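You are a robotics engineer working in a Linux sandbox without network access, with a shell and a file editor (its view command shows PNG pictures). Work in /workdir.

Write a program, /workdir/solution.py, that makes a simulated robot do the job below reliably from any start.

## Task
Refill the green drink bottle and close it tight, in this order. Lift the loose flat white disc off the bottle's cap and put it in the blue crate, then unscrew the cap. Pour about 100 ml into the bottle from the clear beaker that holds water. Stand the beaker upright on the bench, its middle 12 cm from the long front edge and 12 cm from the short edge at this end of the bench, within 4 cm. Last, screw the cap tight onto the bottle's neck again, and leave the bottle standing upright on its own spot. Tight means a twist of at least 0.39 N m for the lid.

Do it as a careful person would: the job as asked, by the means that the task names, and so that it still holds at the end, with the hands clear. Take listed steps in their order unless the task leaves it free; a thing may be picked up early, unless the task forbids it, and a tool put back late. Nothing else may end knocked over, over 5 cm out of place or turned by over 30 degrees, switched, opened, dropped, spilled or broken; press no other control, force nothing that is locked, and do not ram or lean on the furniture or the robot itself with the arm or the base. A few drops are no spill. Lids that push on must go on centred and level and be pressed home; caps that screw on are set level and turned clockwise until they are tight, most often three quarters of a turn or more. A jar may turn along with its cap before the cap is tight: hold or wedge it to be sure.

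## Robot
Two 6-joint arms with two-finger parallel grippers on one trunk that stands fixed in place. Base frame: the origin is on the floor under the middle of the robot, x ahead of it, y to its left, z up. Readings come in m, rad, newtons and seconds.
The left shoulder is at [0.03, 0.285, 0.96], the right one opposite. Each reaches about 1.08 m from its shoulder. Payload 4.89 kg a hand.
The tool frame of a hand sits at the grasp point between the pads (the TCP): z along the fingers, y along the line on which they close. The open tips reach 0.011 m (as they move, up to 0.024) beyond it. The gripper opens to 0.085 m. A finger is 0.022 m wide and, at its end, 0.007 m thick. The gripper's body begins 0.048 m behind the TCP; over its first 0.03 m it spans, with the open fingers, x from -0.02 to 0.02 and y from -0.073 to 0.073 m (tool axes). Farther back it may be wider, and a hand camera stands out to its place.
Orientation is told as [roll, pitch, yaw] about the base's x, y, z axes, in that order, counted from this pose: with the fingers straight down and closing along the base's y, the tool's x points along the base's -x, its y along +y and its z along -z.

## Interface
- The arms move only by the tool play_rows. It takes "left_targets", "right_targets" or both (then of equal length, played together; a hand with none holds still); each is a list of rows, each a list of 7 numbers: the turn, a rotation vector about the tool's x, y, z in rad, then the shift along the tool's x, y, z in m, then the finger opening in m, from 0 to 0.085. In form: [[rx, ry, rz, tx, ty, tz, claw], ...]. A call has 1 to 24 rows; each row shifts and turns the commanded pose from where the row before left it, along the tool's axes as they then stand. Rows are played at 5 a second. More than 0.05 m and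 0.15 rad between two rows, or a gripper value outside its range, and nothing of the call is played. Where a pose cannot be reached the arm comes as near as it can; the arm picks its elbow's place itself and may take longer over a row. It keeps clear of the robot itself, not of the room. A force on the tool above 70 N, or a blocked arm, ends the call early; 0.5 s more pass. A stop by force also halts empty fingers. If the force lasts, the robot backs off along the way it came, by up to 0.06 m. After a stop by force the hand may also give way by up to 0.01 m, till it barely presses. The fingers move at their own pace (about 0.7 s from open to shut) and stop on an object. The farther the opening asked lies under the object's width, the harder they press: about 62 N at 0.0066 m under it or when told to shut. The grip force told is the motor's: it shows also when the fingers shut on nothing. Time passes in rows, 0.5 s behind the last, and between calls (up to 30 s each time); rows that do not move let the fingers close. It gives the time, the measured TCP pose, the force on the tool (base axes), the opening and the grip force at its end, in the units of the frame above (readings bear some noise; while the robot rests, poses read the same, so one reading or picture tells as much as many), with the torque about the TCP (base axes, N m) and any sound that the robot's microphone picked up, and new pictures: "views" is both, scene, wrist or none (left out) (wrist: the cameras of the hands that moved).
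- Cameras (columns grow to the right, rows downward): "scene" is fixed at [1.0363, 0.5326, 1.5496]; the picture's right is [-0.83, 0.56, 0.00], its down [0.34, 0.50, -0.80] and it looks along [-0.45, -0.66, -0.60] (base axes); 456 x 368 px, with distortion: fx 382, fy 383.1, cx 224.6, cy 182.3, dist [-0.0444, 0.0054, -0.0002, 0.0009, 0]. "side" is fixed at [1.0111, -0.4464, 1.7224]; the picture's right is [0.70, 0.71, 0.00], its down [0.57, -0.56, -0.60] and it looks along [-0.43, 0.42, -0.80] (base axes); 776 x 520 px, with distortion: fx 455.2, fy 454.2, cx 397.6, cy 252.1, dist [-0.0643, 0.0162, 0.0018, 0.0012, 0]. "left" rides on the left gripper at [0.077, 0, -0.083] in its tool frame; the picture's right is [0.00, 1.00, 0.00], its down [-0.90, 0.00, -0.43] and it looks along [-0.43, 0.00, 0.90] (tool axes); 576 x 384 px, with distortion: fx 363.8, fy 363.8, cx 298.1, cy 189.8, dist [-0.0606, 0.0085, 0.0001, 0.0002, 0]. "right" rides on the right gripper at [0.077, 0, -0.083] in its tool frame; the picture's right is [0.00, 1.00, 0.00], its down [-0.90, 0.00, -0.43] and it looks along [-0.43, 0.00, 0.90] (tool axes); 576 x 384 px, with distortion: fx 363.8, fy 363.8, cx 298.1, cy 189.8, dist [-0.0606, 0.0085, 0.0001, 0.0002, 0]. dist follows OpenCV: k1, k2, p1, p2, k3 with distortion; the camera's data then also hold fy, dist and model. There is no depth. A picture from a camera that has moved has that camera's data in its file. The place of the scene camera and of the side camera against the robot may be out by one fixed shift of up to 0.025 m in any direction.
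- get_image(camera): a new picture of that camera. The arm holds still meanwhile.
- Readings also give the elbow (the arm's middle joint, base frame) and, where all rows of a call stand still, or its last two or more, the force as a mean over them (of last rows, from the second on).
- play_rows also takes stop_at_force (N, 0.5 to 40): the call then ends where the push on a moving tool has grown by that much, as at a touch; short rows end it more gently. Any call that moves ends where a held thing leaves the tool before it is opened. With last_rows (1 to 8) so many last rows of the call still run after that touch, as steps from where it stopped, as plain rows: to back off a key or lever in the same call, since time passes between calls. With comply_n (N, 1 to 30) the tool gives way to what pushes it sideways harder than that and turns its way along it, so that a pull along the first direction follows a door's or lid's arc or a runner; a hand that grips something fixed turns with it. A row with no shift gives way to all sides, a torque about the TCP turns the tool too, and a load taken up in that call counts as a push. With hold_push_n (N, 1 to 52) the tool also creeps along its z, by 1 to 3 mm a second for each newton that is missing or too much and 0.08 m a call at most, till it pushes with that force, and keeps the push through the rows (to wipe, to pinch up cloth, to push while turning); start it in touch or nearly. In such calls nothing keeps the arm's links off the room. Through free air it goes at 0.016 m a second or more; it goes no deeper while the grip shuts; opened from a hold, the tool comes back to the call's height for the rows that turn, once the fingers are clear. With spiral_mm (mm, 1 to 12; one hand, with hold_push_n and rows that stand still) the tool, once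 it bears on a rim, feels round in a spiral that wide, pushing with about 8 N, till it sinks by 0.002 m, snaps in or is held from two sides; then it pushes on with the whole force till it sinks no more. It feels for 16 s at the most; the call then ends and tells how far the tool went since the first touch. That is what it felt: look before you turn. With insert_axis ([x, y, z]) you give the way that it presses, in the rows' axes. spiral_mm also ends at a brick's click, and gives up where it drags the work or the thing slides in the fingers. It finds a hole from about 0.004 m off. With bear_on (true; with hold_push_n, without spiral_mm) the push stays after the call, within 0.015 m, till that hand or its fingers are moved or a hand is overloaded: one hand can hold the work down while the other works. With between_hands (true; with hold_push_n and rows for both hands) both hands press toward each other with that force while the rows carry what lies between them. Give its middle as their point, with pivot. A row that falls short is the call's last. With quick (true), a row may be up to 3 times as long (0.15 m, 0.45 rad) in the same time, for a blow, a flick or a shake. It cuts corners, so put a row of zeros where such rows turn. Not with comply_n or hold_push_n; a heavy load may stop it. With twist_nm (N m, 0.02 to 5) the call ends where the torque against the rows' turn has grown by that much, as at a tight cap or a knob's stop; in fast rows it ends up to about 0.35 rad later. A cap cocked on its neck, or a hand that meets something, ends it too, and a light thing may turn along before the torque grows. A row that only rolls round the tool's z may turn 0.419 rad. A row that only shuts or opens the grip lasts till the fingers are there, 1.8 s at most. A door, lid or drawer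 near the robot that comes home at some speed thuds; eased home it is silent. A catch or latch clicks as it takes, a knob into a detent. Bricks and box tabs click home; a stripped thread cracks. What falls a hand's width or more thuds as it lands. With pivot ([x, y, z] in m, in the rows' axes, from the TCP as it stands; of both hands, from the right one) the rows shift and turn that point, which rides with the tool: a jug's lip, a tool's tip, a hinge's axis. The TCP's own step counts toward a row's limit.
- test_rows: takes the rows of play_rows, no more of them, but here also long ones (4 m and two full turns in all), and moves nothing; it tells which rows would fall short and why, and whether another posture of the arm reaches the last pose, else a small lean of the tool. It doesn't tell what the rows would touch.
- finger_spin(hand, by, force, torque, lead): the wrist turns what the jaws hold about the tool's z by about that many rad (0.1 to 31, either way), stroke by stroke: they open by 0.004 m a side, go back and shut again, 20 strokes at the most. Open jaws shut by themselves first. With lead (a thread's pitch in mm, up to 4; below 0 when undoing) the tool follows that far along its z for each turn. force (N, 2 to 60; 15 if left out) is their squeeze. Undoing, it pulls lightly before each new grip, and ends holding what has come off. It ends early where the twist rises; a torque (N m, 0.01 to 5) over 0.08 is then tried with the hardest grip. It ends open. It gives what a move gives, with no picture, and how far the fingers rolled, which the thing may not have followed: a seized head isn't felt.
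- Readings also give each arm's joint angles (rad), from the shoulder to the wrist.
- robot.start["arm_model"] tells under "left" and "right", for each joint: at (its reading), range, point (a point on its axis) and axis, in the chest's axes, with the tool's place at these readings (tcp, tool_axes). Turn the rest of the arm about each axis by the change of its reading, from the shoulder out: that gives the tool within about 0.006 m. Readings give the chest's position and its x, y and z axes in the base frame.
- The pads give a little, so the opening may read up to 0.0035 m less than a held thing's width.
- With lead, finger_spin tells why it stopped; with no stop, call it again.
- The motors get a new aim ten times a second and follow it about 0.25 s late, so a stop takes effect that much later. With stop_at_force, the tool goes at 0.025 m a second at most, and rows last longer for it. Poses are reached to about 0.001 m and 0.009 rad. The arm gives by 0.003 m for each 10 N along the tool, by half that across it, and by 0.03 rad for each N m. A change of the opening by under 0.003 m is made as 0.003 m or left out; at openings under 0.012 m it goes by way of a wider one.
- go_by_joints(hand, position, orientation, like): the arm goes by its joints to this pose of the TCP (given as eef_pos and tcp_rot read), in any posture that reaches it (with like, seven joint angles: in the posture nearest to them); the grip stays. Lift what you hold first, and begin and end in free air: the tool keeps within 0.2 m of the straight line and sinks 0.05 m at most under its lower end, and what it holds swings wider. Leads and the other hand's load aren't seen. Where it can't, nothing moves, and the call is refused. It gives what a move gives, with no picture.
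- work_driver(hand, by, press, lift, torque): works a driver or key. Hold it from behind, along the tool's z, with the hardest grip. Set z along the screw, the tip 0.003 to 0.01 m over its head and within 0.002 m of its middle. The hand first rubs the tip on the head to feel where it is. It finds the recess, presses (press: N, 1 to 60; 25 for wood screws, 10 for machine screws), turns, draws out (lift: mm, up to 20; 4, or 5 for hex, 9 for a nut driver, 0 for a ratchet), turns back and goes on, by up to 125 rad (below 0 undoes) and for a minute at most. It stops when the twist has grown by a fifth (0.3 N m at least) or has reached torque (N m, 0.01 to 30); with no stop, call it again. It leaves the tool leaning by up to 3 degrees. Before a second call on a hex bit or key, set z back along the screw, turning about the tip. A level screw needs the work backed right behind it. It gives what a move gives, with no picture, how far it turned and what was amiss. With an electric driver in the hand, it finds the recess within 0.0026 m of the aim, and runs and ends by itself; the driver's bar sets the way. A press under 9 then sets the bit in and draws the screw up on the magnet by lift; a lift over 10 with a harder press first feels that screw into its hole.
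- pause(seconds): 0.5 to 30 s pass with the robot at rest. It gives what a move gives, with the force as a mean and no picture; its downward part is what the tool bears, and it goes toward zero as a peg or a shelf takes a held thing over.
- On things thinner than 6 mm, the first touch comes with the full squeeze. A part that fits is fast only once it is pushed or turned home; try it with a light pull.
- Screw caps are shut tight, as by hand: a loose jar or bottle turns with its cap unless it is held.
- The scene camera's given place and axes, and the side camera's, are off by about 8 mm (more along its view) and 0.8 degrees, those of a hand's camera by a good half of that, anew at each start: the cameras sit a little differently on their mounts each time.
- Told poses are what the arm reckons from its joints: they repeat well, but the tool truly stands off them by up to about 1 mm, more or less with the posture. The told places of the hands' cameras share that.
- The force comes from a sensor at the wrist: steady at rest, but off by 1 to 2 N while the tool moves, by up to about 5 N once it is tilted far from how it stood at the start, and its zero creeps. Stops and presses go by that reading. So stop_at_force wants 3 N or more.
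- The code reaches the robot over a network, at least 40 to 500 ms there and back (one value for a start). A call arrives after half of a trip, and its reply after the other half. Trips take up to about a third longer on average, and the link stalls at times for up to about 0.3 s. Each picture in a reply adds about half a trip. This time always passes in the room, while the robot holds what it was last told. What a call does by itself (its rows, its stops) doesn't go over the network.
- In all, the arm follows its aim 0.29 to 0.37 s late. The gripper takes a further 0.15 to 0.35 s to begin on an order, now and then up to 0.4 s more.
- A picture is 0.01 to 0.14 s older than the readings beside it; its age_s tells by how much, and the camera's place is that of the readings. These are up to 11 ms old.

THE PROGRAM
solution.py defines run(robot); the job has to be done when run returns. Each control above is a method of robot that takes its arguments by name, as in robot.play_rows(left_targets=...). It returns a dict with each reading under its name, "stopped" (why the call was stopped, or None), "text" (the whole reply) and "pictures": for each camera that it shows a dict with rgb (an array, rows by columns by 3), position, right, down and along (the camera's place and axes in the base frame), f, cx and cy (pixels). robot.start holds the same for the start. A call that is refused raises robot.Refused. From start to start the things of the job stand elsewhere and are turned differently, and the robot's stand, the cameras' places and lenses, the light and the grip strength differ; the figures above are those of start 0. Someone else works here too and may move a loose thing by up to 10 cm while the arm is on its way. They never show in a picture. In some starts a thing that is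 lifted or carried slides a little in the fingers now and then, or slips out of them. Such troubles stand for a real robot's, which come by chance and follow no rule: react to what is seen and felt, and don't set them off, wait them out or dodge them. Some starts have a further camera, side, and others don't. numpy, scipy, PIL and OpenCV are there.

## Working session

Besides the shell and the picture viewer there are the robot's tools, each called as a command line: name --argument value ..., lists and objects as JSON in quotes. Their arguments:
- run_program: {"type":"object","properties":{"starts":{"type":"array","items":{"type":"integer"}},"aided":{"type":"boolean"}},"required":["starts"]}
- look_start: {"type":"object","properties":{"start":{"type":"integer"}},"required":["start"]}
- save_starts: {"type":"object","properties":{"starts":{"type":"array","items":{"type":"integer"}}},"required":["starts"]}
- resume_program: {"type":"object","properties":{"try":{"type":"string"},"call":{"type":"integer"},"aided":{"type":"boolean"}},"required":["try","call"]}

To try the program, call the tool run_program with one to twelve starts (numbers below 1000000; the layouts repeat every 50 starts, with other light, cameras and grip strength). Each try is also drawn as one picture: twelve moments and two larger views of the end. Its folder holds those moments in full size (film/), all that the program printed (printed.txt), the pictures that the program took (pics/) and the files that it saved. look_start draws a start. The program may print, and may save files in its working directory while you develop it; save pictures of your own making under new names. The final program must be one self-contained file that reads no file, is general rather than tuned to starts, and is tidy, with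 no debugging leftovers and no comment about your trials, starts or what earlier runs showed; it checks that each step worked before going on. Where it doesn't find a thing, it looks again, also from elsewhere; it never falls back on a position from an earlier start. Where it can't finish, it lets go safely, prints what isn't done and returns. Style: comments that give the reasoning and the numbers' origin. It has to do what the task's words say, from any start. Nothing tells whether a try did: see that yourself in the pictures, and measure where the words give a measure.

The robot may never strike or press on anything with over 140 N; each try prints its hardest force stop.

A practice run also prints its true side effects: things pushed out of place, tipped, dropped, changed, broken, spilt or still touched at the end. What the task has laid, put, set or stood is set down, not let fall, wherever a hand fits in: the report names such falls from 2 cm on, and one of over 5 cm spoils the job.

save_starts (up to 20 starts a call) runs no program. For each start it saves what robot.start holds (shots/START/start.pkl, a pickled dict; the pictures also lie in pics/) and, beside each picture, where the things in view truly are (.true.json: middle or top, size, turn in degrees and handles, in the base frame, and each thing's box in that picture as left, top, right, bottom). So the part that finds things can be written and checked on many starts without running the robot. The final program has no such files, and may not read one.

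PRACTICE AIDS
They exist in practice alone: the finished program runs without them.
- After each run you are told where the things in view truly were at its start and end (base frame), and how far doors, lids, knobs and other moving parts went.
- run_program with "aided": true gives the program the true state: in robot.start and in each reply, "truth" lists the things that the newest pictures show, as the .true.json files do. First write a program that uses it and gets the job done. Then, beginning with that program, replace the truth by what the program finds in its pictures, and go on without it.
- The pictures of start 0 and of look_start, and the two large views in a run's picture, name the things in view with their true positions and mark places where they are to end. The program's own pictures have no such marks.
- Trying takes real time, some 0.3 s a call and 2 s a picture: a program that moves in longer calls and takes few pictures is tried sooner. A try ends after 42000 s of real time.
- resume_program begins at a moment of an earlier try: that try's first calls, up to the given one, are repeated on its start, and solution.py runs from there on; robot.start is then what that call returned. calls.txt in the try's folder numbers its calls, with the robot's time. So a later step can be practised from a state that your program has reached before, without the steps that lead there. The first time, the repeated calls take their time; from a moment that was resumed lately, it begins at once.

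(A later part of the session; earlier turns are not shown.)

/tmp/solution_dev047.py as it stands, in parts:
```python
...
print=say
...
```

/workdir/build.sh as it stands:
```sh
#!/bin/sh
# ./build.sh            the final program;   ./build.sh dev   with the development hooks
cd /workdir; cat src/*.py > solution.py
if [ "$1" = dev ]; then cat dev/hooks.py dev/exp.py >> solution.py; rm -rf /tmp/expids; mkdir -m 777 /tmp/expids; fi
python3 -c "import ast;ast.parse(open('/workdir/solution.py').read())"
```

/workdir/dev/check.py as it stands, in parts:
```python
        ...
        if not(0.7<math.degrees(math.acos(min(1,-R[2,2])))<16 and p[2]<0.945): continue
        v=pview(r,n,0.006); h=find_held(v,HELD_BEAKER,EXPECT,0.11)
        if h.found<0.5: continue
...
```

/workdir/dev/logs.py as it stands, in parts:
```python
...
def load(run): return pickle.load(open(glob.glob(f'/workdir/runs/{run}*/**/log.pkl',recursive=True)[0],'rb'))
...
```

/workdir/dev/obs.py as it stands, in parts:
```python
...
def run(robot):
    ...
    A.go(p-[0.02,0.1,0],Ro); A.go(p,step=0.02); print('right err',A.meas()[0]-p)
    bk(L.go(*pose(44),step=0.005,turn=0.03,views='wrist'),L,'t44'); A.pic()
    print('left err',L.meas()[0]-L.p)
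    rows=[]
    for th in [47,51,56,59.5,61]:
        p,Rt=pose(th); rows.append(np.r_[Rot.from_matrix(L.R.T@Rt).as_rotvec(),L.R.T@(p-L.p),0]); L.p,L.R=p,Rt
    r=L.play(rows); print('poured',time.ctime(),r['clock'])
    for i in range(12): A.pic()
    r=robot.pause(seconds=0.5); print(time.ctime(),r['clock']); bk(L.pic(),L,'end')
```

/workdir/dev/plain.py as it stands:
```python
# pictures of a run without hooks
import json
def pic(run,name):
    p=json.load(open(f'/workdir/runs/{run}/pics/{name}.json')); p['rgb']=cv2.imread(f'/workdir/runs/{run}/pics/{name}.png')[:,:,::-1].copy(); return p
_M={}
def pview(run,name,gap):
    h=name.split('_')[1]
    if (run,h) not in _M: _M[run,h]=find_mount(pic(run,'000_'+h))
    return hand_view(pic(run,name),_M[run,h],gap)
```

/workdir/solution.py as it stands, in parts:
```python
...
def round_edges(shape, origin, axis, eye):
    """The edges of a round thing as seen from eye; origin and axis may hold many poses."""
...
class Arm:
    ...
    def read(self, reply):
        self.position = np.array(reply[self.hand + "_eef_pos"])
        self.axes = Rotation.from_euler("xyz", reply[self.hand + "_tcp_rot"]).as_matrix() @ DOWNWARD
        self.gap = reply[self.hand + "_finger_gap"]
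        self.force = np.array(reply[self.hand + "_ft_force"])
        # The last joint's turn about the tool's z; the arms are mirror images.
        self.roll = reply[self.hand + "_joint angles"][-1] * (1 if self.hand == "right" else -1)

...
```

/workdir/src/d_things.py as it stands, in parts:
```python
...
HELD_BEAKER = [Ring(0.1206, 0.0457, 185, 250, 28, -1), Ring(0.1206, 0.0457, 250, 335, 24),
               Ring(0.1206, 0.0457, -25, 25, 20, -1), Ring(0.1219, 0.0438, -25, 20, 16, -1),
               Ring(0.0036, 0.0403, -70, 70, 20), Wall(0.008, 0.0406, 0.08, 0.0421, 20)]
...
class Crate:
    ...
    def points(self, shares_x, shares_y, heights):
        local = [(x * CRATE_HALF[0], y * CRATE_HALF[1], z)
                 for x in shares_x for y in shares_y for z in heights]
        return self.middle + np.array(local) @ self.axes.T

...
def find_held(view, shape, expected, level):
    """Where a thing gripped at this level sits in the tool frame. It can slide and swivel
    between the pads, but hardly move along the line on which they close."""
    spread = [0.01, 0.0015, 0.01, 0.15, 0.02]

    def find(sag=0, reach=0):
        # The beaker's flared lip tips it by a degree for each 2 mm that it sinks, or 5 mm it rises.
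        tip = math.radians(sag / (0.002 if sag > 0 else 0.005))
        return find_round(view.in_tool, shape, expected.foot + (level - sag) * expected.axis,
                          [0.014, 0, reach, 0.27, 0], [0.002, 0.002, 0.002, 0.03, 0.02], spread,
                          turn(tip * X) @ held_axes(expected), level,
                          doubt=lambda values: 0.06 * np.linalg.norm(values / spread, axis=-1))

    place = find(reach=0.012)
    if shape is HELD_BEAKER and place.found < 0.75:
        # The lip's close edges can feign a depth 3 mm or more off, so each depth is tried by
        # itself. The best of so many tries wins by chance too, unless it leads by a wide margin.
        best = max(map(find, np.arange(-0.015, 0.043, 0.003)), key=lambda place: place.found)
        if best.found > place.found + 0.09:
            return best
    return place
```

resume_program --try "064_start725" --call 103

```text
start 725: the program ran to its end; ended at 184 s after 3 calls; force stops 0; side effects: drink was pushed out of place; drink is still touched; water jug is still touched; picture: runs/065_start725/film.png
truly, at the start (base frame, m): plastic lid middle [0.86, -0.015, 1.014], turned -90.0 degrees; sample crate middle [0.577, -0.122, 0.83], turned -97.0 degrees; drink bottle middle [0.86, -0.015, 0.892], turned -35.0 degrees; beaker middle [0.634, 0.326, 0.841], turned -169.0 degrees; lab bench middle [0.927, -1.515, 0.39], turned -90.0 degrees
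truly, at the end (base frame, m): plastic lid middle [0.519, -0.083, 0.789], turned -34.0 degrees; sample crate middle [0.577, -0.122, 0.83], turned -97.0 degrees; drink bottle middle [0.545, -0.215, 1.048], turned -39.0 degrees; beaker middle [0.635, 0.328, 0.984], turned -171.0 degrees; lab bench middle [0.927, -1.515, 0.39], turned -90.0 degrees; sample bag middle [0.646, -0.172, 0.836], turned -7.0 degrees; sample bag middle [0.661, -0.151, 0.842], turned -7.0 degrees; sample bag middle [0.657, -0.139, 0.837], turned -7.0 degrees; sample bag middle [0.653, -0.115, 0.845], turned -7.0 degrees; sample bag middle [0.667, -0.103, 0.841], turned -7.0 degrees; sample bag middle [0.664, -0.08, 0.848], turned -7.0 degrees; lid middle [0.698, 0.126, 0.788], turned -162.0 degrees; drinking glass middle [0.839, 0.171, 0.838], turned -90.0 degrees; sample bag middle [0.66, -0.065, 0.845], turned -7.0 degrees; sample bag middle [0.538, -0.392, 0.783], turned 2.0 degrees; sample bag middle [0.611, -0.395, 0.783], turned 2.0 degrees
truly, parts that move: left gas strut turns from -40 (shut) to 25 (open) degrees: -0 at the start, -0 to -0 on the way, -0 at the end; left strut rod slides from -10 (shut) to 135 (open) mm: 0.2 at the start, 0.2 to 0.2 on the way, 0.2 at the end
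176.9 L [0.6612, 0.2956, 1.0376] [-0.6, -0.4, -2.7] R [0.5396, -0.2194, 1.079] [-2.6, -1.3, 1.0]
180.4 L [0.6612, 0.2956, 1.0376] [-0.6, -0.3, -2.6] R [0.5396, -0.2194, 1.079] [-2.9, -1.2, 0.8]
184.0 L [0.6612, 0.2956, 1.0376] [-0.5, -0.4, -2.8] R [0.5396, -0.2194, 1.079] [-2.9, -1.1, 1.0]
```

resume_program --try "064_start725" --call 124

```text
start 725: the program ran to its end; ended at 227 s after 3 calls; force stops 0; side effects: drink was pushed out of place; drink is still touched; water jug is still touched; picture: runs/066_start725/film.png
truly, at the start (base frame, m): plastic lid middle [0.86, -0.015, 1.014], turned -90.0 degrees; sample crate middle [0.577, -0.122, 0.83], turned -97.0 degrees; drink bottle middle [0.86, -0.015, 0.892], turned -35.0 degrees; beaker middle [0.634, 0.326, 0.841], turned -169.0 degrees; lab bench middle [0.927, -1.515, 0.39], turned -90.0 degrees
truly, at the end (base frame, m): plastic lid middle [0.519, -0.083, 0.789], turned -34.0 degrees; sample crate middle [0.577, -0.122, 0.83], turned -97.0 degrees; drink bottle middle [0.545, -0.216, 1.05], turned -39.0 degrees; beaker middle [0.571, 0.249, 0.878], turned -167.0 degrees; lab bench middle [0.927, -1.515, 0.39], turned -90.0 degrees; lid middle [0.698, 0.126, 0.788], turned -162.0 degrees; drinking glass middle [0.839, 0.171, 0.838], turned -90.0 degrees; sample bag middle [0.646, -0.172, 0.836], turned -7.0 degrees; sample bag middle [0.661, -0.151, 0.842], turned -7.0 degrees; sample bag middle [0.657, -0.139, 0.837], turned -7.0 degrees; sample bag middle [0.653, -0.115, 0.845], turned -7.0 degrees; sample bag middle [0.667, -0.103, 0.841], turned -7.0 degrees; sample bag middle [0.664, -0.08, 0.848], turned -7.0 degrees; sample bag middle [0.66, -0.065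, 0.845], turned -7.0 degrees; sample bag middle [0.538, -0.392, 0.783], turned 2.0 degrees; sample bag middle [0.611, -0.395, 0.783], turned 2.0 degrees
219.8 L [0.5956, 0.2163, 0.9298] [-0.7, -0.6, -1.5] R [0.5405, -0.2197, 1.0806] [-2.5, -1.3, -0.7]
223.4 L [0.5956, 0.2163, 0.9298] [-0.5, -0.4, -1.4] R [0.5405, -0.2197, 1.0806] [-2.5, -1.3, -0.4]
226.9 L [0.5956, 0.2163, 0.9298] [-0.5, -0.5, -1.7] R [0.5405, -0.2197, 1.0806] [-2.5, -1.6, -0.4]
```

```bash
cd /workdir && cp dev/solution_064.py solution.py && cmp solution.py runs/064_start725/solution.py && echo restored; tail -n 4 runs/06[5-9]*/printed.txt
```

```text
restored
==> runs/065_start725/printed.txt <==
176.9 L [0.6612, 0.2956, 1.0376] [-0.6, -0.4, -2.7] R [0.5396, -0.2194, 1.079] [-2.6, -1.3, 1.0]
180.4 L [0.6612, 0.2956, 1.0376] [-0.6, -0.3, -2.6] R [0.5396, -0.2194, 1.079] [-2.9, -1.2, 0.8]
184.0 L [0.6612, 0.2956, 1.0376] [-0.5, -0.4, -2.8] R [0.5396, -0.2194, 1.079] [-2.9, -1.1, 1.0]

==> runs/066_start725/printed.txt <==
219.8 L [0.5956, 0.2163, 0.9298] [-0.7, -0.6, -1.5] R [0.5405, -0.2197, 1.0806] [-2.5, -1.3, -0.7]
223.4 L [0.5956, 0.2163, 0.9298] [-0.5, -0.4, -1.4] R [0.5405, -0.2197, 1.0806] [-2.5, -1.3, -0.4]
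226.9 L [0.5956, 0.2163, 0.9298] [-0.5, -0.5, -1.7] R [0.5405, -0.2197, 1.0806] [-2.5, -1.6, -0.4]
```

```bash
cd /workdir && cat > dev/weigh.py <<'EOF'
import numpy as np
from scipy.spatial.transform import Rotation
def run(robot):
    r = robot.start
    R = Rotation.from_euler("xyz", r["left_tcp_rot"]).as_matrix() @ np.diag([-1., 1, -1])
    def go(dz, n, claw, **k):
        return robot.play_rows(left_targets=[[0, 0, 0, *(np.array([0, 0, dz / n]) @ R).tolist(), claw]] * n, views="none", **k)
    def weigh():
        robot.pause(seconds=1.5)
        return float(np.mean([robot.pause(seconds=2)["left_ft_force"][2] for _ in range(4)]))
    h = r["left_eef_pos"][2] - 0.8945
    F = [weigh()]
    for _ in range(3):
        go(-h, 12, 0); go(0, 2, 0.014); go(0, 2, 0.03); F.append(weigh())
        go(0, 2, 0.012); go(0, 2, 0); h = 0.02; go(h, 6, 0); F.append(weigh())
    W = [F[k] - (F[k - 1] + F[k + 1]) / 2 for k in (1, 3, 5)]
    print("F", np.round(F, 2), "grams", np.round(np.array(W) / 0.00981), round(np.mean(W) / 0.00981))
EOF
cp dev/weigh.py solution.py
```

```text
(no output)
```

resume_program --try "064_start725" --call 103

```text
start 725: the program ran to its end; ended at 292 s after 53 calls; force stops 0; side effects: drink was pushed out of place; drink is still touched; water jug is still touched; picture: runs/067_start725/film.png
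truly, at the start (base frame, m): plastic lid middle [0.86, -0.015, 1.014], turned -90.0 degrees; sample crate middle [0.577, -0.122, 0.83], turned -97.0 degrees; drink bottle middle [0.86, -0.015, 0.892], turned -35.0 degrees; beaker middle [0.634, 0.326, 0.841], turned -169.0 degrees; lab bench middle [0.927, -1.515, 0.39], turned -90.0 degrees
truly, at the end (base frame, m): plastic lid middle [0.519, -0.083, 0.789], turned -34.0 degrees; sample crate middle [0.577, -0.122, 0.83], turned -97.0 degrees; drink bottle middle [0.545, -0.215, 1.048], turned -39.0 degrees; beaker middle [0.635, 0.327, 0.86], turned -171.0 degrees; lab bench middle [0.927, -1.515, 0.39], turned -90.0 degrees; lid middle [0.698, 0.126, 0.788], turned -162.0 degrees; drinking glass middle [0.839, 0.171, 0.838], turned -90.0 degrees; sample bag middle [0.646, -0.172, 0.836], turned -7.0 degrees; sample bag middle [0.661, -0.151, 0.842], turned -7.0 degrees; sample bag middle [0.657, -0.139, 0.837], turned -7.0 degrees; sample bag middle [0.653, -0.115, 0.845], turned -7.0 degrees; sample bag middle [0.667, -0.103, 0.841], turned -7.0 degrees; sample bag middle [0.664, -0.08, 0.848], turned -7.0 degrees; sample bag middle [0.66, -0.065, 0.845], turned -7.0 degrees; sample bag middle [0.538, -0.392, 0.783], turned 2.0 degrees; sample bag middle [0.611, -0.395, 0.783], turned 2.0 degrees
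F [-2.82  0.28 -3.02  0.35 -3.12  0.5  -2.65] grams [326. 349. 345.] 340
```

resume_program --try "064_start725" --call 124

```text
start 725: the program ran to its end; ended at 334 s after 53 calls; force stops 0; side effects: drink was pushed out of place; drink is still touched; water jug is still touched; picture: runs/068_start725/film.png
truly, at the start (base frame, m): plastic lid middle [0.86, -0.015, 1.014], turned -90.0 degrees; sample crate middle [0.577, -0.122, 0.83], turned -97.0 degrees; drink bottle middle [0.86, -0.015, 0.892], turned -35.0 degrees; beaker middle [0.634, 0.326, 0.841], turned -169.0 degrees; lab bench middle [0.927, -1.515, 0.39], turned -90.0 degrees
truly, at the end (base frame, m): plastic lid middle [0.519, -0.083, 0.789], turned -34.0 degrees; sample crate middle [0.577, -0.122, 0.83], turned -97.0 degrees; drink bottle middle [0.544, -0.216, 1.05], turned -39.0 degrees; beaker middle [0.568, 0.246, 0.861], turned -163.0 degrees; lab bench middle [0.927, -1.515, 0.39], turned -90.0 degrees; lid middle [0.698, 0.126, 0.788], turned -162.0 degrees; drinking glass middle [0.839, 0.171, 0.838], turned -90.0 degrees; sample bag middle [0.646, -0.172, 0.836], turned -7.0 degrees; sample bag middle [0.661, -0.151, 0.842], turned -7.0 degrees; sample bag middle [0.657, -0.139, 0.837], turned -7.0 degrees; sample bag middle [0.653, -0.115, 0.845], turned -7.0 degrees; sample bag middle [0.667, -0.103, 0.841], turned -7.0 degrees; sample bag middle [0.664, -0.08, 0.848], turned -7.0 degrees; sample bag middle [0.66, -0.065, 0.845], turned -7.0 degrees; sample bag middle [0.538, -0.392, 0.783], turned 2.0 degrees; sample bag middle [0.611, -0.395, 0.783], turned 2.0 degrees
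F [-1.52 -0.02 -2.17  0.6  -2.05 -0.08 -1.88] grams [186. 277. 192.] 218
```

```bash
cd /workdir && cp dev/solution_064.py solution.py && cmp solution.py runs/064_start725/solution.py && echo restored
```

```text
restored
```

```bash
cd /workdir && python3 - <<'EOF'
s=open('dev/weigh.py').read()
s=s.replace('robot.pause(seconds=1.5)','robot.pause(seconds=0.5)').replace('for _ in range(4)]))','for _ in range(1)]))').replace('for _ in range(3):','for _ in range(24):')
s=s.replace('go(-h, 12, 0)','go(-h, 12 if h > 0.021 else 4, 0)').replace('h = 0.02; go(h, 6, 0)','h = 0.01; go(h, 3, 0)').replace('for k in (1, 3, 5)','for k in range(1, len(F), 2)')
s=s.replace('print("F", np.round(F, 2), "grams", np.round(np.array(W) / 0.00981), round(np.mean(W) / 0.00981))','W = np.array(W) / 0.00981; print("grams", W.round(), "mean", W.mean().round(), "+-", (W.std() / len(W) ** 0.5).round())')
open('dev/weigh.py','w').write(s)
EOF
cp dev/weigh.py solution.py
```

```text
(no output)
```

resume_program --try "064_start725" --call 103

```text
start 725: the program ran to its end; ended at 564 s after 242 calls; force stops 0; side effects: drink was pushed out of place; drink is still touched; water jug is still touched; picture: runs/069_start725/film.png
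truly, at the start (base frame, m): plastic lid middle [0.86, -0.015, 1.014], turned -90.0 degrees; sample crate middle [0.577, -0.122, 0.83], turned -97.0 degrees; drink bottle middle [0.86, -0.015, 0.892], turned -35.0 degrees; beaker middle [0.634, 0.326, 0.841], turned -169.0 degrees; lab bench middle [0.927, -1.515, 0.39], turned -90.0 degrees
truly, at the end (base frame, m): plastic lid middle [0.519, -0.083, 0.789], turned -34.0 degrees; sample crate middle [0.577, -0.122, 0.83], turned -97.0 degrees; drink bottle middle [0.545, -0.215, 1.048], turned -39.0 degrees; beaker middle [0.638, 0.321, 0.841], turned -167.0 degrees; lab bench middle [0.927, -1.515, 0.39], turned -90.0 degrees; lid middle [0.698, 0.126, 0.788], turned -162.0 degrees; drinking glass middle [0.839, 0.171, 0.838], turned -90.0 degrees; sample bag middle [0.646, -0.172, 0.836], turned -7.0 degrees; sample bag middle [0.661, -0.151, 0.842], turned -7.0 degrees; sample bag middle [0.657, -0.139, 0.837], turned -7.0 degrees; sample bag middle [0.653, -0.115, 0.845], turned -7.0 degrees; sample bag middle [0.667, -0.103, 0.841], turned -7.0 degrees; sample bag middle [0.664, -0.08, 0.848], turned -7.0 degrees; sample bag middle [0.66, -0.065, 0.845], turned -7.0 degrees; sample bag middle [0.538, -0.392, 0.783], turned 2.0 degrees; sample bag middle [0.611, -0.395, 0.783], turned 2.0 degrees
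grams [296. 326. 296. 336. 285. 357. 336. 362. 403. 352. 367. 326. 357. 336.
 341. 291. 194. 255. 240. 194. 234. 209. 178. 153.] mean 293.0 +- 14.0
```

resume_program --try "064_start725" --call 124

```text
start 725: the program ran to its end; ended at 604 s after 242 calls; force stops 0; side effects: drink was pushed out of place; drink is still touched; water jug is still touched; picture: runs/070_start725/film.png
truly, at the start (base frame, m): plastic lid middle [0.86, -0.015, 1.014], turned -90.0 degrees; sample crate middle [0.577, -0.122, 0.83], turned -97.0 degrees; drink bottle middle [0.86, -0.015, 0.892], turned -35.0 degrees; beaker middle [0.634, 0.326, 0.841], turned -169.0 degrees; lab bench middle [0.927, -1.515, 0.39], turned -90.0 degrees
truly, at the end (base frame, m): plastic lid middle [0.519, -0.083, 0.789], turned -34.0 degrees; sample crate middle [0.577, -0.122, 0.83], turned -97.0 degrees; drink bottle middle [0.544, -0.216, 1.05], turned -39.0 degrees; beaker middle [0.573, 0.242, 0.851], turned -164.0 degrees; lab bench middle [0.927, -1.515, 0.39], turned -90.0 degrees; lid middle [0.698, 0.126, 0.788], turned -162.0 degrees; drinking glass middle [0.839, 0.171, 0.838], turned -90.0 degrees; sample bag middle [0.646, -0.172, 0.836], turned -7.0 degrees; sample bag middle [0.661, -0.151, 0.842], turned -7.0 degrees; sample bag middle [0.657, -0.139, 0.837], turned -7.0 degrees; sample bag middle [0.653, -0.115, 0.845], turned -7.0 degrees; sample bag middle [0.66, -0.065, 0.845], turned -7.0 degrees; sample bag middle [0.667, -0.103, 0.841], turned -7.0 degrees; sample bag middle [0.664, -0.08, 0.848], turned -7.0 degrees; sample bag middle [0.538, -0.392, 0.783], turned 2.0 degrees; sample bag middle [0.611, -0.395, 0.783], turned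 2.0 degrees
grams [229. 280. 224. 199. 280. 234. 265. 255. 275. 270. 194. 219. 260. 280.
 265. 270. 260. 219. 275. 270. 255. 255. 265. 255.] mean 252.0 +- 5.0
```

```bash
cd /workdir && cp dev/solution_064.py solution.py && cmp solution.py runs/064_start725/solution.py && echo restored
```

```text
restored
```

```bash
cd /workdir && sed -i 's/The best of so many tries wins by chance too, unless it leads by a wide margin\./The best of so many fits may win by chance, so it needs a lead of a dozen points./' src/d_things.py && python3 - <<'EOF'
exec(open('/workdir/dev/v.py').read())
n=len(round_edges(HELD_BEAKER,np.zeros(3),Z,np.array([0.1,0,0.2])).points); print('edge points',n,'lead',0.09*n)
import json
for s in range(50):
    T=[]
    for f in glob.glob(f'/workdir/shots/{s}/**/*.true.json',recursive=True):
        j=json.load(open(f)); T+=j['things'] if isinstance(j,dict) else j
    c=[t for t in T if t['name']=='sample crate'][0]; print(s,round(c['yaw']),end=' | ')
EOF
python3 - <<'EOF'
p='/workdir/src/d_things.py'; s=open(p).read()
s=s.replace("so it needs a lead of a dozen points.","so it has to lead clearly."); open(p,'w').write(s)
EOF
./build.sh; echo; diff dev/solution_064.py solution.py; awk 'length>100' solution.py; cp solution.py dev/solution_071.py; grep -n -i -E "truth|open\(|pickle|start [0-9]|debug|earlier" solution.py
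```

```text
edge points 148 lead 13.32
0 -11 | 1 0 | 2 174 | 3 -94 | 4 11 | 5 -84 | 6 -108 | 7 -96 | 8 -99 | 9 -99 | 10 -86 | 11 -99 | 12 178 | 13 -98 | 14 -180 | 15 177 | 16 -84 | 17 0 | 18 40 | 19 -104 | 20 -99 | 21 8 | 22 -11 | 23 -106 | 24 -79 | 25 -97 | 26 86 | 27 -99 | 28 -12 | 29 -96 | 30 82 | 31 -99 | 32 93 | 33 -97 | 34 -93 | 35 -105 | 36 128 | 37 -14 | 38 70 | 39 152 | 40 33 | 41 -99 | 42 175 | 43 -99 | 44 -168 | 45 174 | 46 -99 | 47 180 | 48 -109 | 49 175 | 
546c546
<         # itself. The best of so many tries wins by chance too, unless it leads by a wide margin.
---
>         # itself. The best of so many fits may win by chance, so it has to lead clearly.
```

run_program --starts '[818,836,839,840,838,800,802,814,837,844,847,828]'

```text
start 818: the program ran to its end; ended at 440 s after 232 calls; force stops 0; side effects: none; picture: runs/071_start818/film.png
truly, at the start (base frame, m): plastic lid middle [0.91, -0.064, 1.014], turned -90.0 degrees; sample crate middle [0.642, -0.088, 0.83], turned 40.0 degrees; drink bottle middle [0.91, -0.064, 0.892], turned -35.0 degrees; beaker middle [0.875, 0.269, 0.841], turned 64.0 degrees; lab bench middle [0.977, -1.565, 0.39], turned -90.0 degrees
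truly, at the end (base frame, m): plastic lid middle [0.704, -0.113, 0.789], turned -75.0 degrees; sample crate middle [0.642, -0.088, 0.83], turned 40.0 degrees; drink bottle middle [0.915, -0.062, 0.892], turned -39.0 degrees; beaker middle [0.62, 0.196, 0.841], turned 143.0 degrees; lab bench middle [0.977, -1.565, 0.39], turned -90.0 degrees; lid middle [0.915, -0.062, 1.0], turned -8.0 degrees; sample bag middle [0.581, -0.041, 0.845], turned 130.0 degrees; sample bag middle [0.55, -0.06, 0.848], turned 130.0 degrees; sample bag middle [0.543, -0.073, 0.845], turned 130.0 degrees; sample bag middle [0.626, -0.004, 0.836], turned 130.0 degrees; sample bag middle [0.595, -0.021, 0.837], turned 130.0 degrees; sample bag middle [0.601, -0.009, 0.842], turned 130.0 degrees; sample bag middle [0.563, -0.04, 0.841], turned 130.0 degrees; silica gel packet middle [0.854, -0.362, 0.783], turned -84.0 degrees; test order form middle [0.774, -0.41, 0.78], its own corners [[0.744, -0.514, 0.78], [0.862, -0.473, 0.78], [0.804, -0.306, 0.78], [0.686, -0.347, 0.78]], 100% lying open; lid middle [1.052, -0.247, 0.86], turned -90.0 degrees
Trying again: the beaker has slipped out of the fingers.

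start 836: the program ran to its end; ended at 369 s after 206 calls; force stops 0; side effects: none; picture: runs/071_start836/film.png
truly, at the start (base frame, m): plastic lid middle [0.91, -0.065, 1.014], turned -90.0 degrees; sample crate middle [0.657, -0.124, 0.83], turned 128.0 degrees; drink bottle middle [0.91, -0.065, 0.892], turned -35.0 degrees; beaker middle [0.682, 0.155, 0.841], turned 100.0 degrees; lab bench middle [0.977, -1.565, 0.39], turned -90.0 degrees; sample bag middle [0.577, -0.163, 0.842], turned -142.0 degrees; sample bag middle [0.626, -0.216, 0.848], turned -142.0 degrees; sample bag middle [0.608, -0.183, 0.845], turned -142.0 degrees; sample bag middle [0.607, -0.201, 0.841], turned -142.0 degrees; sample bag middle [0.589, -0.169, 0.837], turned -142.0 degrees; sample bag middle [0.639, -0.223, 0.845], turned -142.0 degrees; sample bag middle [0.572, -0.138, 0.836], turned -142.0 degrees
truly, at the end (base frame, m): plastic lid middle [0.722, -0.112, 0.789], turned -169.0 degrees; sample crate middle [0.657, -0.124, 0.83], turned 128.0 degrees; drink bottle middle [0.911, -0.065, 0.892], turned -40.0 degrees; beaker middle [0.619, 0.196, 0.841], turned 101.0 degrees; lab bench middle [0.977, -1.565, 0.39], turned -90.0 degrees; lid middle [0.911, -0.065, 1.0], turned 135.0 degrees; sample bag middle [0.639, -0.223, 0.845], turned -142.0 degrees; sample bag middle [0.626, -0.216, 0.848], turned -142.0 degrees; sample bag middle [0.608, -0.183, 0.845], turned -142.0 degrees; sample bag middle [0.607, -0.201, 0.841], turned -142.0 degrees; sample bag middle [0.589, -0.169, 0.837], turned -142.0 degrees; sample bag middle [0.577, -0.163, 0.842], turned -142.0 degrees; sample bag middle [0.572, -0.138, 0.836], turned -142.0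 degrees; silica gel packet middle [0.854, -0.362, 0.783], turned -84.0 degrees; test order form middle [0.774, -0.41, 0.78], its own corners [[0.743, -0.514, 0.78], [0.862, -0.473, 0.78], [0.804, -0.307, 0.78], [0.686, -0.347, 0.78]], 100% lying open; lid middle [1.052, -0.247, 0.86], turned -90.0 degrees

start 839: the program ran to its end; ended at 340 s after 203 calls; force stops 0; side effects: none; picture: runs/071_start839/film.png
truly, at the start (base frame, m): plastic lid middle [0.91, -0.115, 1.014], turned -90.0 degrees; sample crate middle [0.646, -0.125, 0.83], turned 152.0 degrees; drink bottle middle [0.91, -0.115, 0.892], turned -35.0 degrees; beaker middle [0.565, 0.218, 0.841], turned -72.0 degrees; lab bench middle [0.977, -1.615, 0.39], turned -90.0 degrees
truly, at the end (base frame, m): plastic lid middle [0.701, -0.088, 0.789], turned -142.0 degrees; sample crate middle [0.646, -0.125, 0.83], turned 152.0 degrees; drink bottle middle [0.913, -0.115, 0.892], turned -40.0 degrees; beaker middle [0.621, 0.148, 0.841], turned -69.0 degrees; lab bench middle [0.977, -1.615, 0.39], turned -90.0 degrees; lid middle [0.913, -0.115, 1.0], turned -11.0 degrees; sample bag middle [0.67, -0.222, 0.845], turned -118.0 degrees; sample bag middle [0.655, -0.221, 0.848], turned -118.0 degrees; sample bag middle [0.632, -0.216, 0.841], turned -118.0 degrees; sample bag middle [0.626, -0.199, 0.845], turned -118.0 degrees; sample bag middle [0.602, -0.194, 0.837], turned -118.0 degrees; sample bag middle [0.589, -0.193, 0.842], turned -118.0 degrees; sample bag middle [0.574, -0.172, 0.836], turned -118.0 degrees; silica gel packet middle [0.854, -0.412, 0.783], turned -84.0 degrees; test order form middle [0.774, -0.46, 0.78], its own corners [[0.743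, -0.564, 0.78], [0.862, -0.523, 0.78], [0.804, -0.357, 0.78], [0.686, -0.397, 0.78]], 100% lying open; lid middle [1.052, -0.297, 0.86], turned -90.0 degrees

start 840: the program ran to its end; ended at 378 s after 205 calls; force stops 0; side effects: none; picture: runs/071_start840/film.png
truly, at the start (base frame, m): plastic lid middle [0.96, -0.065, 1.014], turned -90.0 degrees; sample crate middle [0.711, -0.086, 0.83], turned 33.0 degrees; drink bottle middle [0.96, -0.065, 0.892], turned -35.0 degrees; beaker middle [0.817, 0.246, 0.841], turned 97.0 degrees; lab bench middle [1.027, -1.565, 0.39], turned -90.0 degrees
truly, at the end (base frame, m): plastic lid middle [0.765, -0.118, 0.789], turned -84.0 degrees; sample crate middle [0.711, -0.086, 0.83], turned 33.0 degrees; drink bottle middle [0.962, -0.064, 0.892], turned -40.0 degrees; beaker middle [0.67, 0.197, 0.841], turned 93.0 degrees; lab bench middle [1.027, -1.565, 0.39], turned -90.0 degrees; lid middle [0.962, -0.064, 1.0], turned -5.0 degrees; sample bag middle [0.657, -0.032, 0.845], turned 123.0 degrees; sample bag middle [0.623, -0.046, 0.848], turned 123.0 degrees; sample bag middle [0.614, -0.059, 0.845], turned 123.0 degrees; sample bag middle [0.705, -0.001, 0.836], turned 123.0 degrees; sample bag middle [0.673, -0.014, 0.837], turned 123.0 degrees; sample bag middle [0.68, -0.003, 0.842], turned 123.0 degrees; sample bag middle [0.639, -0.029, 0.841], turned 123.0 degrees; silica gel packet middle [0.904, -0.362, 0.783], turned -84.0 degrees; test order form middle [0.824, -0.41, 0.78], its own corners [[0.793, -0.514, 0.78], [0.912, -0.473, 0.78], [0.854, -0.307, 0.78], [0.736, -0.347, 0.78]], 100% lying open; lid middle [1.102, -0.247, 0.86], turned -90.0 degrees

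start 838: the program ran to its end; ended at 352 s after 196 calls; force stops 0; side effects: none; picture: runs/071_start838/film.png
truly, at the start (base frame, m): plastic lid middle [0.91, -0.015, 1.014], turned -90.0 degrees; sample crate middle [0.653, -0.072, 0.83], turned 70.0 degrees; drink bottle middle [0.91, -0.015, 0.892], turned -35.0 degrees; beaker middle [0.755, 0.289, 0.841], turned 4.0 degrees; lab bench middle [0.977, -1.515, 0.39], turned -90.0 degrees; sample bag middle [0.559, -0.093, 0.848], turned 160.0 degrees; sample bag middle [0.56, -0.109, 0.845], turned 160.0 degrees; sample bag middle [0.561, -0.07, 0.841], turned 160.0 degrees; sample bag middle [0.577, -0.062, 0.845], turned 160.0 degrees; sample bag middle [0.578, -0.024, 0.842], turned 160.0 degrees; sample bag middle [0.579, -0.038, 0.837], turned 160.0 degrees
truly, at the end (base frame, m): plastic lid middle [0.717, -0.064, 0.789], turned -46.0 degrees; sample crate middle [0.653, -0.072, 0.83], turned 70.0 degrees; drink bottle middle [0.911, -0.014, 0.892], turned -39.0 degrees; beaker middle [0.62, 0.246, 0.841], turned 8.0 degrees; lab bench middle [0.977, -1.515, 0.39], turned -90.0 degrees; lid middle [0.911, -0.014, 1.0], turned -6.0 degrees; sample bag middle [0.577, -0.062, 0.845], turned 160.0 degrees; sample bag middle [0.56, -0.109, 0.845], turned 160.0 degrees; sample bag middle [0.559, -0.093, 0.848], turned 160.0 degrees; sample bag middle [0.561, -0.07, 0.841], turned 160.0 degrees; sample bag middle [0.579, -0.038, 0.837], turned 160.0 degrees; sample bag middle [0.578, -0.024, 0.842], turned 160.0 degrees; sample bag middle [0.597, -0.007, 0.836], turned 160.0 degrees; silica gel packet middle [0.854, -0.312, 0.783], turned -84.0 degrees; test order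 form middle [0.774, -0.36, 0.78], its own corners [[0.743, -0.464, 0.78], [0.862, -0.423, 0.78], [0.804, -0.257, 0.78], [0.686, -0.297, 0.78]], 100% lying open; lid middle [1.052, -0.197, 0.86], turned -90.0 degrees

start 800: the program ran to its end; ended at 363 s after 197 calls; force stops 0; side effects: none; picture: runs/071_start800/film.png
truly, at the start (base frame, m): plastic lid middle [0.96, -0.115, 1.014], turned -90.0 degrees; sample crate middle [0.715, -0.178, 0.83], turned -11.0 degrees; drink bottle middle [0.96, -0.115, 0.892], turned -35.0 degrees; beaker middle [0.79, 0.188, 0.841], turned 167.0 degrees; lab bench middle [1.027, -1.615, 0.39], turned -90.0 degrees
truly, at the end (base frame, m): plastic lid middle [0.731, -0.243, 0.789], turned -125.0 degrees; sample crate middle [0.715, -0.178, 0.83], turned -11.0 degrees; drink bottle middle [0.959, -0.116, 0.892], turned -37.0 degrees; beaker middle [0.67, 0.147, 0.841], turned 167.0 degrees; lab bench middle [1.027, -1.615, 0.39], turned -90.0 degrees; lid middle [0.959, -0.116, 1.0], turned -9.0 degrees; sample bag middle [0.771, -0.113, 0.836], turned 79.0 degrees; sample bag middle [0.751, -0.097, 0.842], turned 79.0 degrees; sample bag middle [0.714, -0.101, 0.845], turned 79.0 degrees; sample bag middle [0.738, -0.1, 0.837], turned 79.0 degrees; sample bag middle [0.703, -0.087, 0.841], turned 79.0 degrees; sample bag middle [0.679, -0.088, 0.848], turned 79.0 degrees; sample bag middle [0.665, -0.091, 0.845], turned 79.0 degrees; silica gel packet middle [0.904, -0.412, 0.783], turned -84.0 degrees; test order form middle [0.824, -0.46, 0.78], its own corners [[0.793, -0.564, 0.78], [0.912, -0.523, 0.78], [0.854, -0.357, 0.78], [0.736, -0.397, 0.78]], 100% lying open; lid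 middle [1.102, -0.297, 0.86], turned -90.0 degrees

start 802: the program ran to its end; ended at 327 s after 201 calls; force stops 0; side effects: none; picture: runs/071_start802/film.png
truly, at the start (base frame, m): plastic lid middle [0.86, -0.065, 1.014], turned -90.0 degrees; sample crate middle [0.635, -0.129, 0.83], turned 174.0 degrees; drink bottle middle [0.86, -0.065, 0.892], turned -35.0 degrees; beaker middle [0.534, 0.281, 0.841], turned 175.0 degrees; lab bench middle [0.927, -1.565, 0.39], turned -90.0 degrees
truly, at the end (base frame, m): plastic lid middle [0.67, -0.077, 0.789], turned -123.0 degrees; sample crate middle [0.635, -0.129, 0.83], turned 174.0 degrees; drink bottle middle [0.861, -0.065, 0.892], turned -40.0 degrees; beaker middle [0.569, 0.197, 0.841], turned 175.0 degrees; lab bench middle [0.927, -1.565, 0.39], turned -90.0 degrees; lid middle [0.861, -0.065, 1.0], turned -10.0 degrees; sample bag middle [0.679, -0.215, 0.848], turned -96.0 degrees; sample bag middle [0.694, -0.211, 0.845], turned -96.0 degrees; sample bag middle [0.644, -0.205, 0.845], turned -96.0 degrees; sample bag middle [0.656, -0.219, 0.841], turned -96.0 degrees; sample bag middle [0.62, -0.209, 0.837], turned -96.0 degrees; sample bag middle [0.607, -0.214, 0.842], turned -96.0 degrees; sample bag middle [0.586, -0.199, 0.836], turned -96.0 degrees; silica gel packet middle [0.804, -0.362, 0.783], turned -84.0 degrees; test order form middle [0.724, -0.41, 0.78], its own corners [[0.693, -0.514, 0.78], [0.812, -0.473, 0.78], [0.754, -0.307, 0.78], [0.636, -0.347, 0.78]], 100% lying open; lid middle [1.002, -0.247, 0.86], turned -90.0 degrees

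start 814: the program ran to its end; ended at 365 s after 195 calls; force stops 0; side effects: none; picture: runs/071_start814/film.png
truly, at the start (base frame, m): plastic lid middle [0.86, -0.015, 1.014], turned -90.0 degrees; sample crate middle [0.66, -0.103, 0.83], turned -180.0 degrees; drink bottle middle [0.86, -0.015, 0.892], turned -35.0 degrees; beaker middle [0.703, 0.122, 0.841], turned 115.0 degrees; lab bench middle [0.927, -1.515, 0.39], turned -90.0 degrees
truly, at the end (base frame, m): plastic lid middle [0.689, -0.044, 0.789], turned -113.0 degrees; sample crate middle [0.66, -0.103, 0.83], turned -180.0 degrees; drink bottle middle [0.861, -0.013, 0.892], turned -37.0 degrees; beaker middle [0.568, 0.247, 0.841], turned 100.0 degrees; lab bench middle [0.927, -1.515, 0.39], turned -90.0 degrees; lid middle [0.861, -0.013, 1.0], turned -160.0 degrees; sample bag middle [0.713, -0.184, 0.848], turned -90.0 degrees; sample bag middle [0.677, -0.178, 0.845], turned -90.0 degrees; sample bag middle [0.727, -0.178, 0.845], turned -90.0 degrees; sample bag middle [0.69, -0.19, 0.841], turned -90.0 degrees; sample bag middle [0.641, -0.19, 0.842], turned -90.0 degrees; sample bag middle [0.653, -0.184, 0.837], turned -90.0 degrees; sample bag middle [0.619, -0.178, 0.836], turned -90.0 degrees; silica gel packet middle [0.804, -0.312, 0.783], turned -84.0 degrees; test order form middle [0.724, -0.36, 0.78], its own corners [[0.693, -0.464, 0.78], [0.812, -0.423, 0.78], [0.754, -0.257, 0.78], [0.636, -0.297, 0.78]], 100% lying open; lid middle [1.002, -0.197, 0.86], turned -90.0 degrees
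truly, parts that move: left gas strut turns from -40 (shut) to 25 (open) degrees: -0 at the start, -0 to -0 on the way, -0 at the end; left strut rod slides from -10 (shut) to 135 (open) mm: 0.2 at the start, 0.2 to 0.2 on the way, 0.2 at the end

start 837: the program ran to its end; ended at 376 s after 210 calls; force stops 0; side effects: none; picture: runs/071_start837/film.png
truly, at the start (base frame, m): plastic lid middle [0.96, -0.064, 1.014], turned -90.0 degrees; sample crate middle [0.739, -0.134, 0.83], turned -14.0 degrees; drink bottle middle [0.96, -0.064, 0.892], turned -35.0 degrees; beaker middle [0.75, 0.2, 0.841], turned -146.0 degrees; lab bench middle [1.027, -1.565, 0.39], turned -90.0 degrees
truly, at the end (base frame, m): plastic lid middle [0.755, -0.197, 0.789], turned -127.0 degrees; sample crate middle [0.739, -0.134, 0.83], turned -14.0 degrees; drink bottle middle [0.961, -0.064, 0.892], turned -40.0 degrees; beaker middle [0.669, 0.196, 0.841], turned -142.0 degrees; lab bench middle [1.027, -1.565, 0.39], turned -90.0 degrees; lid middle [0.961, -0.064, 1.0], turned -5.0 degrees; sample bag middle [0.797, -0.071, 0.836], turned 76.0 degrees; sample bag middle [0.741, -0.057, 0.845], turned 76.0 degrees; sample bag middle [0.778, -0.054, 0.842], turned 76.0 degrees; sample bag middle [0.765, -0.057, 0.837], turned 76.0 degrees; sample bag middle [0.707, -0.043, 0.848], turned 76.0 degrees; sample bag middle [0.731, -0.042, 0.841], turned 76.0 degrees; sample bag middle [0.692, -0.045, 0.845], turned 76.0 degrees; silica gel packet middle [0.904, -0.362, 0.783], turned -84.0 degrees; test order form middle [0.824, -0.41, 0.78], its own corners [[0.794, -0.514, 0.78], [0.912, -0.473, 0.78], [0.854, -0.306, 0.78], [0.736, -0.347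, 0.78]], 100% lying open; lid middle [1.102, -0.247, 0.86], turned -90.0 degrees

start 844: the program ran to its end; ended at 434 s after 209 calls; force stops 0; side effects: none; picture: runs/071_start844/film.png
truly, at the start (base frame, m): plastic lid middle [0.91, -0.115, 1.014], turned -90.0 degrees; sample crate middle [0.706, -0.171, 0.83], turned -168.0 degrees; drink bottle middle [0.91, -0.115, 0.892], turned -35.0 degrees; beaker middle [0.887, 0.183, 0.841], turned 85.0 degrees; lab bench middle [0.977, -1.615, 0.39], turned -90.0 degrees
truly, at the end (base frame, m): plastic lid middle [0.721, -0.107, 0.789], turned -105.0 degrees; sample crate middle [0.706, -0.171, 0.83], turned -168.0 degrees; drink bottle middle [0.911, -0.113, 0.892], turned -40.0 degrees; beaker middle [0.619, 0.148, 0.841], turned 172.0 degrees; lab bench middle [0.977, -1.615, 0.39], turned -90.0 degrees; lid middle [0.911, -0.113, 1.0], turned 78.0 degrees; sample bag middle [0.77, -0.241, 0.846], turned -78.0 degrees; sample bag middle [0.733, -0.242, 0.843], turned -78.0 degrees; sample bag middle [0.784, -0.232, 0.844], turned -78.0 degrees; sample bag middle [0.748, -0.251, 0.839], turned -78.0 degrees; sample bag middle [0.698, -0.261, 0.84], turned -78.0 degrees; sample bag middle [0.709, -0.253, 0.835], turned -78.0 degrees; sample bag middle [0.67, -0.255, 0.833], turned -78.0 degrees; silica gel packet middle [0.854, -0.412, 0.783], turned -84.0 degrees; test order form middle [0.774, -0.46, 0.78], its own corners [[0.743, -0.564, 0.78], [0.862, -0.523, 0.78], [0.804, -0.357, 0.78], [0.686, -0.397, 0.78]], 100% lying open; lid middle [1.052, -0.297, 0.86], turned -90.0 degrees

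start 847: the program ran to its end; ended at 341 s after 201 calls; force stops 0; side effects: none; picture: runs/071_start847/film.png
truly, at the start (base frame, m): plastic lid middle [0.96, -0.064, 1.014], turned -90.0 degrees; sample crate middle [0.771, -0.075, 0.83], turned 180.0 degrees; drink bottle middle [0.96, -0.064, 0.892], turned -35.0 degrees; beaker middle [0.789, 0.235, 0.841], turned 116.0 degrees; lab bench middle [1.027, -1.565, 0.39], turned -90.0 degrees
truly, at the end (base frame, m): plastic lid middle [0.799, -0.018, 0.789], turned -116.0 degrees; sample crate middle [0.773, -0.075, 0.83], turned -180.0 degrees; drink bottle middle [0.961, -0.064, 0.892], turned -39.0 degrees; beaker middle [0.669, 0.198, 0.841], turned 116.0 degrees; lab bench middle [1.027, -1.565, 0.39], turned -90.0 degrees; lid middle [0.961, -0.064, 1.0], turned 1.0 degrees; sample bag middle [0.818, -0.155, 0.843], turned -90.0 degrees; sample bag middle [0.839, -0.149, 0.845], turned -90.0 degrees; sample bag middle [0.779, -0.15, 0.84], turned -90.0 degrees; sample bag middle [0.793, -0.162, 0.837], turned -90.0 degrees; sample bag middle [0.74, -0.162, 0.839], turned -90.0 degrees; sample bag middle [0.753, -0.156, 0.834], turned -90.0 degrees; sample bag middle [0.721, -0.149, 0.838], turned -90.0 degrees; silica gel packet middle [0.904, -0.362, 0.783], turned -84.0 degrees; test order form middle [0.824, -0.41, 0.78], its own corners [[0.794, -0.514, 0.78], [0.912, -0.473, 0.78], [0.854, -0.306, 0.78], [0.736, -0.347, 0.78]], 100% lying open; lid middle [1.102, -0.247, 0.86], turned -90.0 degrees

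start 828: the program ran to its end; ended at 345 s after 190 calls; force stops 0; side effects: none; picture: runs/071_start828/film.png
truly, at the start (base frame, m): plastic lid middle [0.91, -0.115, 1.014], turned -90.0 degrees; sample crate middle [0.609, -0.125, 0.83], turned -12.0 degrees; drink bottle middle [0.91, -0.115, 0.892], turned -35.0 degrees; beaker middle [0.818, 0.203, 0.841], turned -136.0 degrees; lab bench middle [0.977, -1.615, 0.39], turned -90.0 degrees
truly, at the end (base frame, m): plastic lid middle [0.625, -0.188, 0.789], turned -126.0 degrees; sample crate middle [0.609, -0.125, 0.83], turned -12.0 degrees; drink bottle middle [0.912, -0.115, 0.892], turned -38.0 degrees; beaker middle [0.616, 0.147, 0.841], turned -135.0 degrees; lab bench middle [0.977, -1.615, 0.39], turned -90.0 degrees; lid middle [0.912, -0.115, 1.0], turned 78.0 degrees; sample bag middle [0.665, -0.061, 0.836], turned 78.0 degrees; sample bag middle [0.646, -0.044, 0.842], turned 78.0 degrees; sample bag middle [0.633, -0.047, 0.837], turned 78.0 degrees; sample bag middle [0.609, -0.048, 0.845], turned 78.0 degrees; sample bag middle [0.598, -0.034, 0.841], turned 78.0 degrees; sample bag middle [0.575, -0.035, 0.848], turned 78.0 degrees; sample bag middle [0.56, -0.038, 0.845], turned 78.0 degrees; silica gel packet middle [0.854, -0.412, 0.783], turned -84.0 degrees; test order form middle [0.774, -0.46, 0.78], its own corners [[0.743, -0.564, 0.78], [0.862, -0.523, 0.78], [0.804, -0.357, 0.78], [0.686, -0.397, 0.78]], 100% lying open; lid middle [1.052, -0.297, 0.86], turned -90.0 degrees
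```

```bash
cd /workdir && cmp solution.py dev/solution_071.py && echo same && sed -i 's/        v=pview(r,n,0.006); h=find_held(v,HELD_BEAKER,EXPECT,0.11)/        v=pview(r,n,0.006); g=v.rgb.mean(-1); Q=np.array([(0.013,w*y,z) for w in(1,-1) for y in (0.012,0.014) for z in(-0.012,-0.016,-0.02)])\n        if np.percentile(sample(g,v.in_tool.project(Q)),80)>0.42*np.percentile(g,75): continue  # fingers open\n        h=find_held(v,HELD_BEAKER,EXPECT,0.11)/' dev/check.py && rm -f /tmp/ends.png && timeout 560 python3 dev/check.py 071
```

```text
same
071_start800 beaker ml [340, 240, 241, 240] gone 100 | printed: 
071_start802 beaker ml [313, 212, 212, 212] gone 101 | printed: 
071_start814 beaker ml [289, 191, 191, 191] gone 98 | printed: 
071_start818 beaker ml [307, 305, 202, 201, 202, 201] gone 106 | printed: Trying again: the beaker has slipped out of the fingers.
071_start828 beaker ml [344, 251, 251, 250] gone 94 | printed: 
071_start836 beaker ml [276, 179, 179, 179] gone 97 | printed: 
071_start837 beaker ml [245, 145, 158, 145] gone 100 | printed: 
071_start838 beaker ml [253, 158, 158, 158] gone 95 | printed: 
071_start839 beaker ml [303, 208, 208, 208] gone 95 | printed: 
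071_start840 beaker ml [344, 243, 244, 244, 243] gone 101 | printed: 
071_start844 beaker ml [304, 206, 207, 206] gone 98 | printed: 
071_start847 beaker ml [247, 150, 150, 149] gone 98 | printed: 
```

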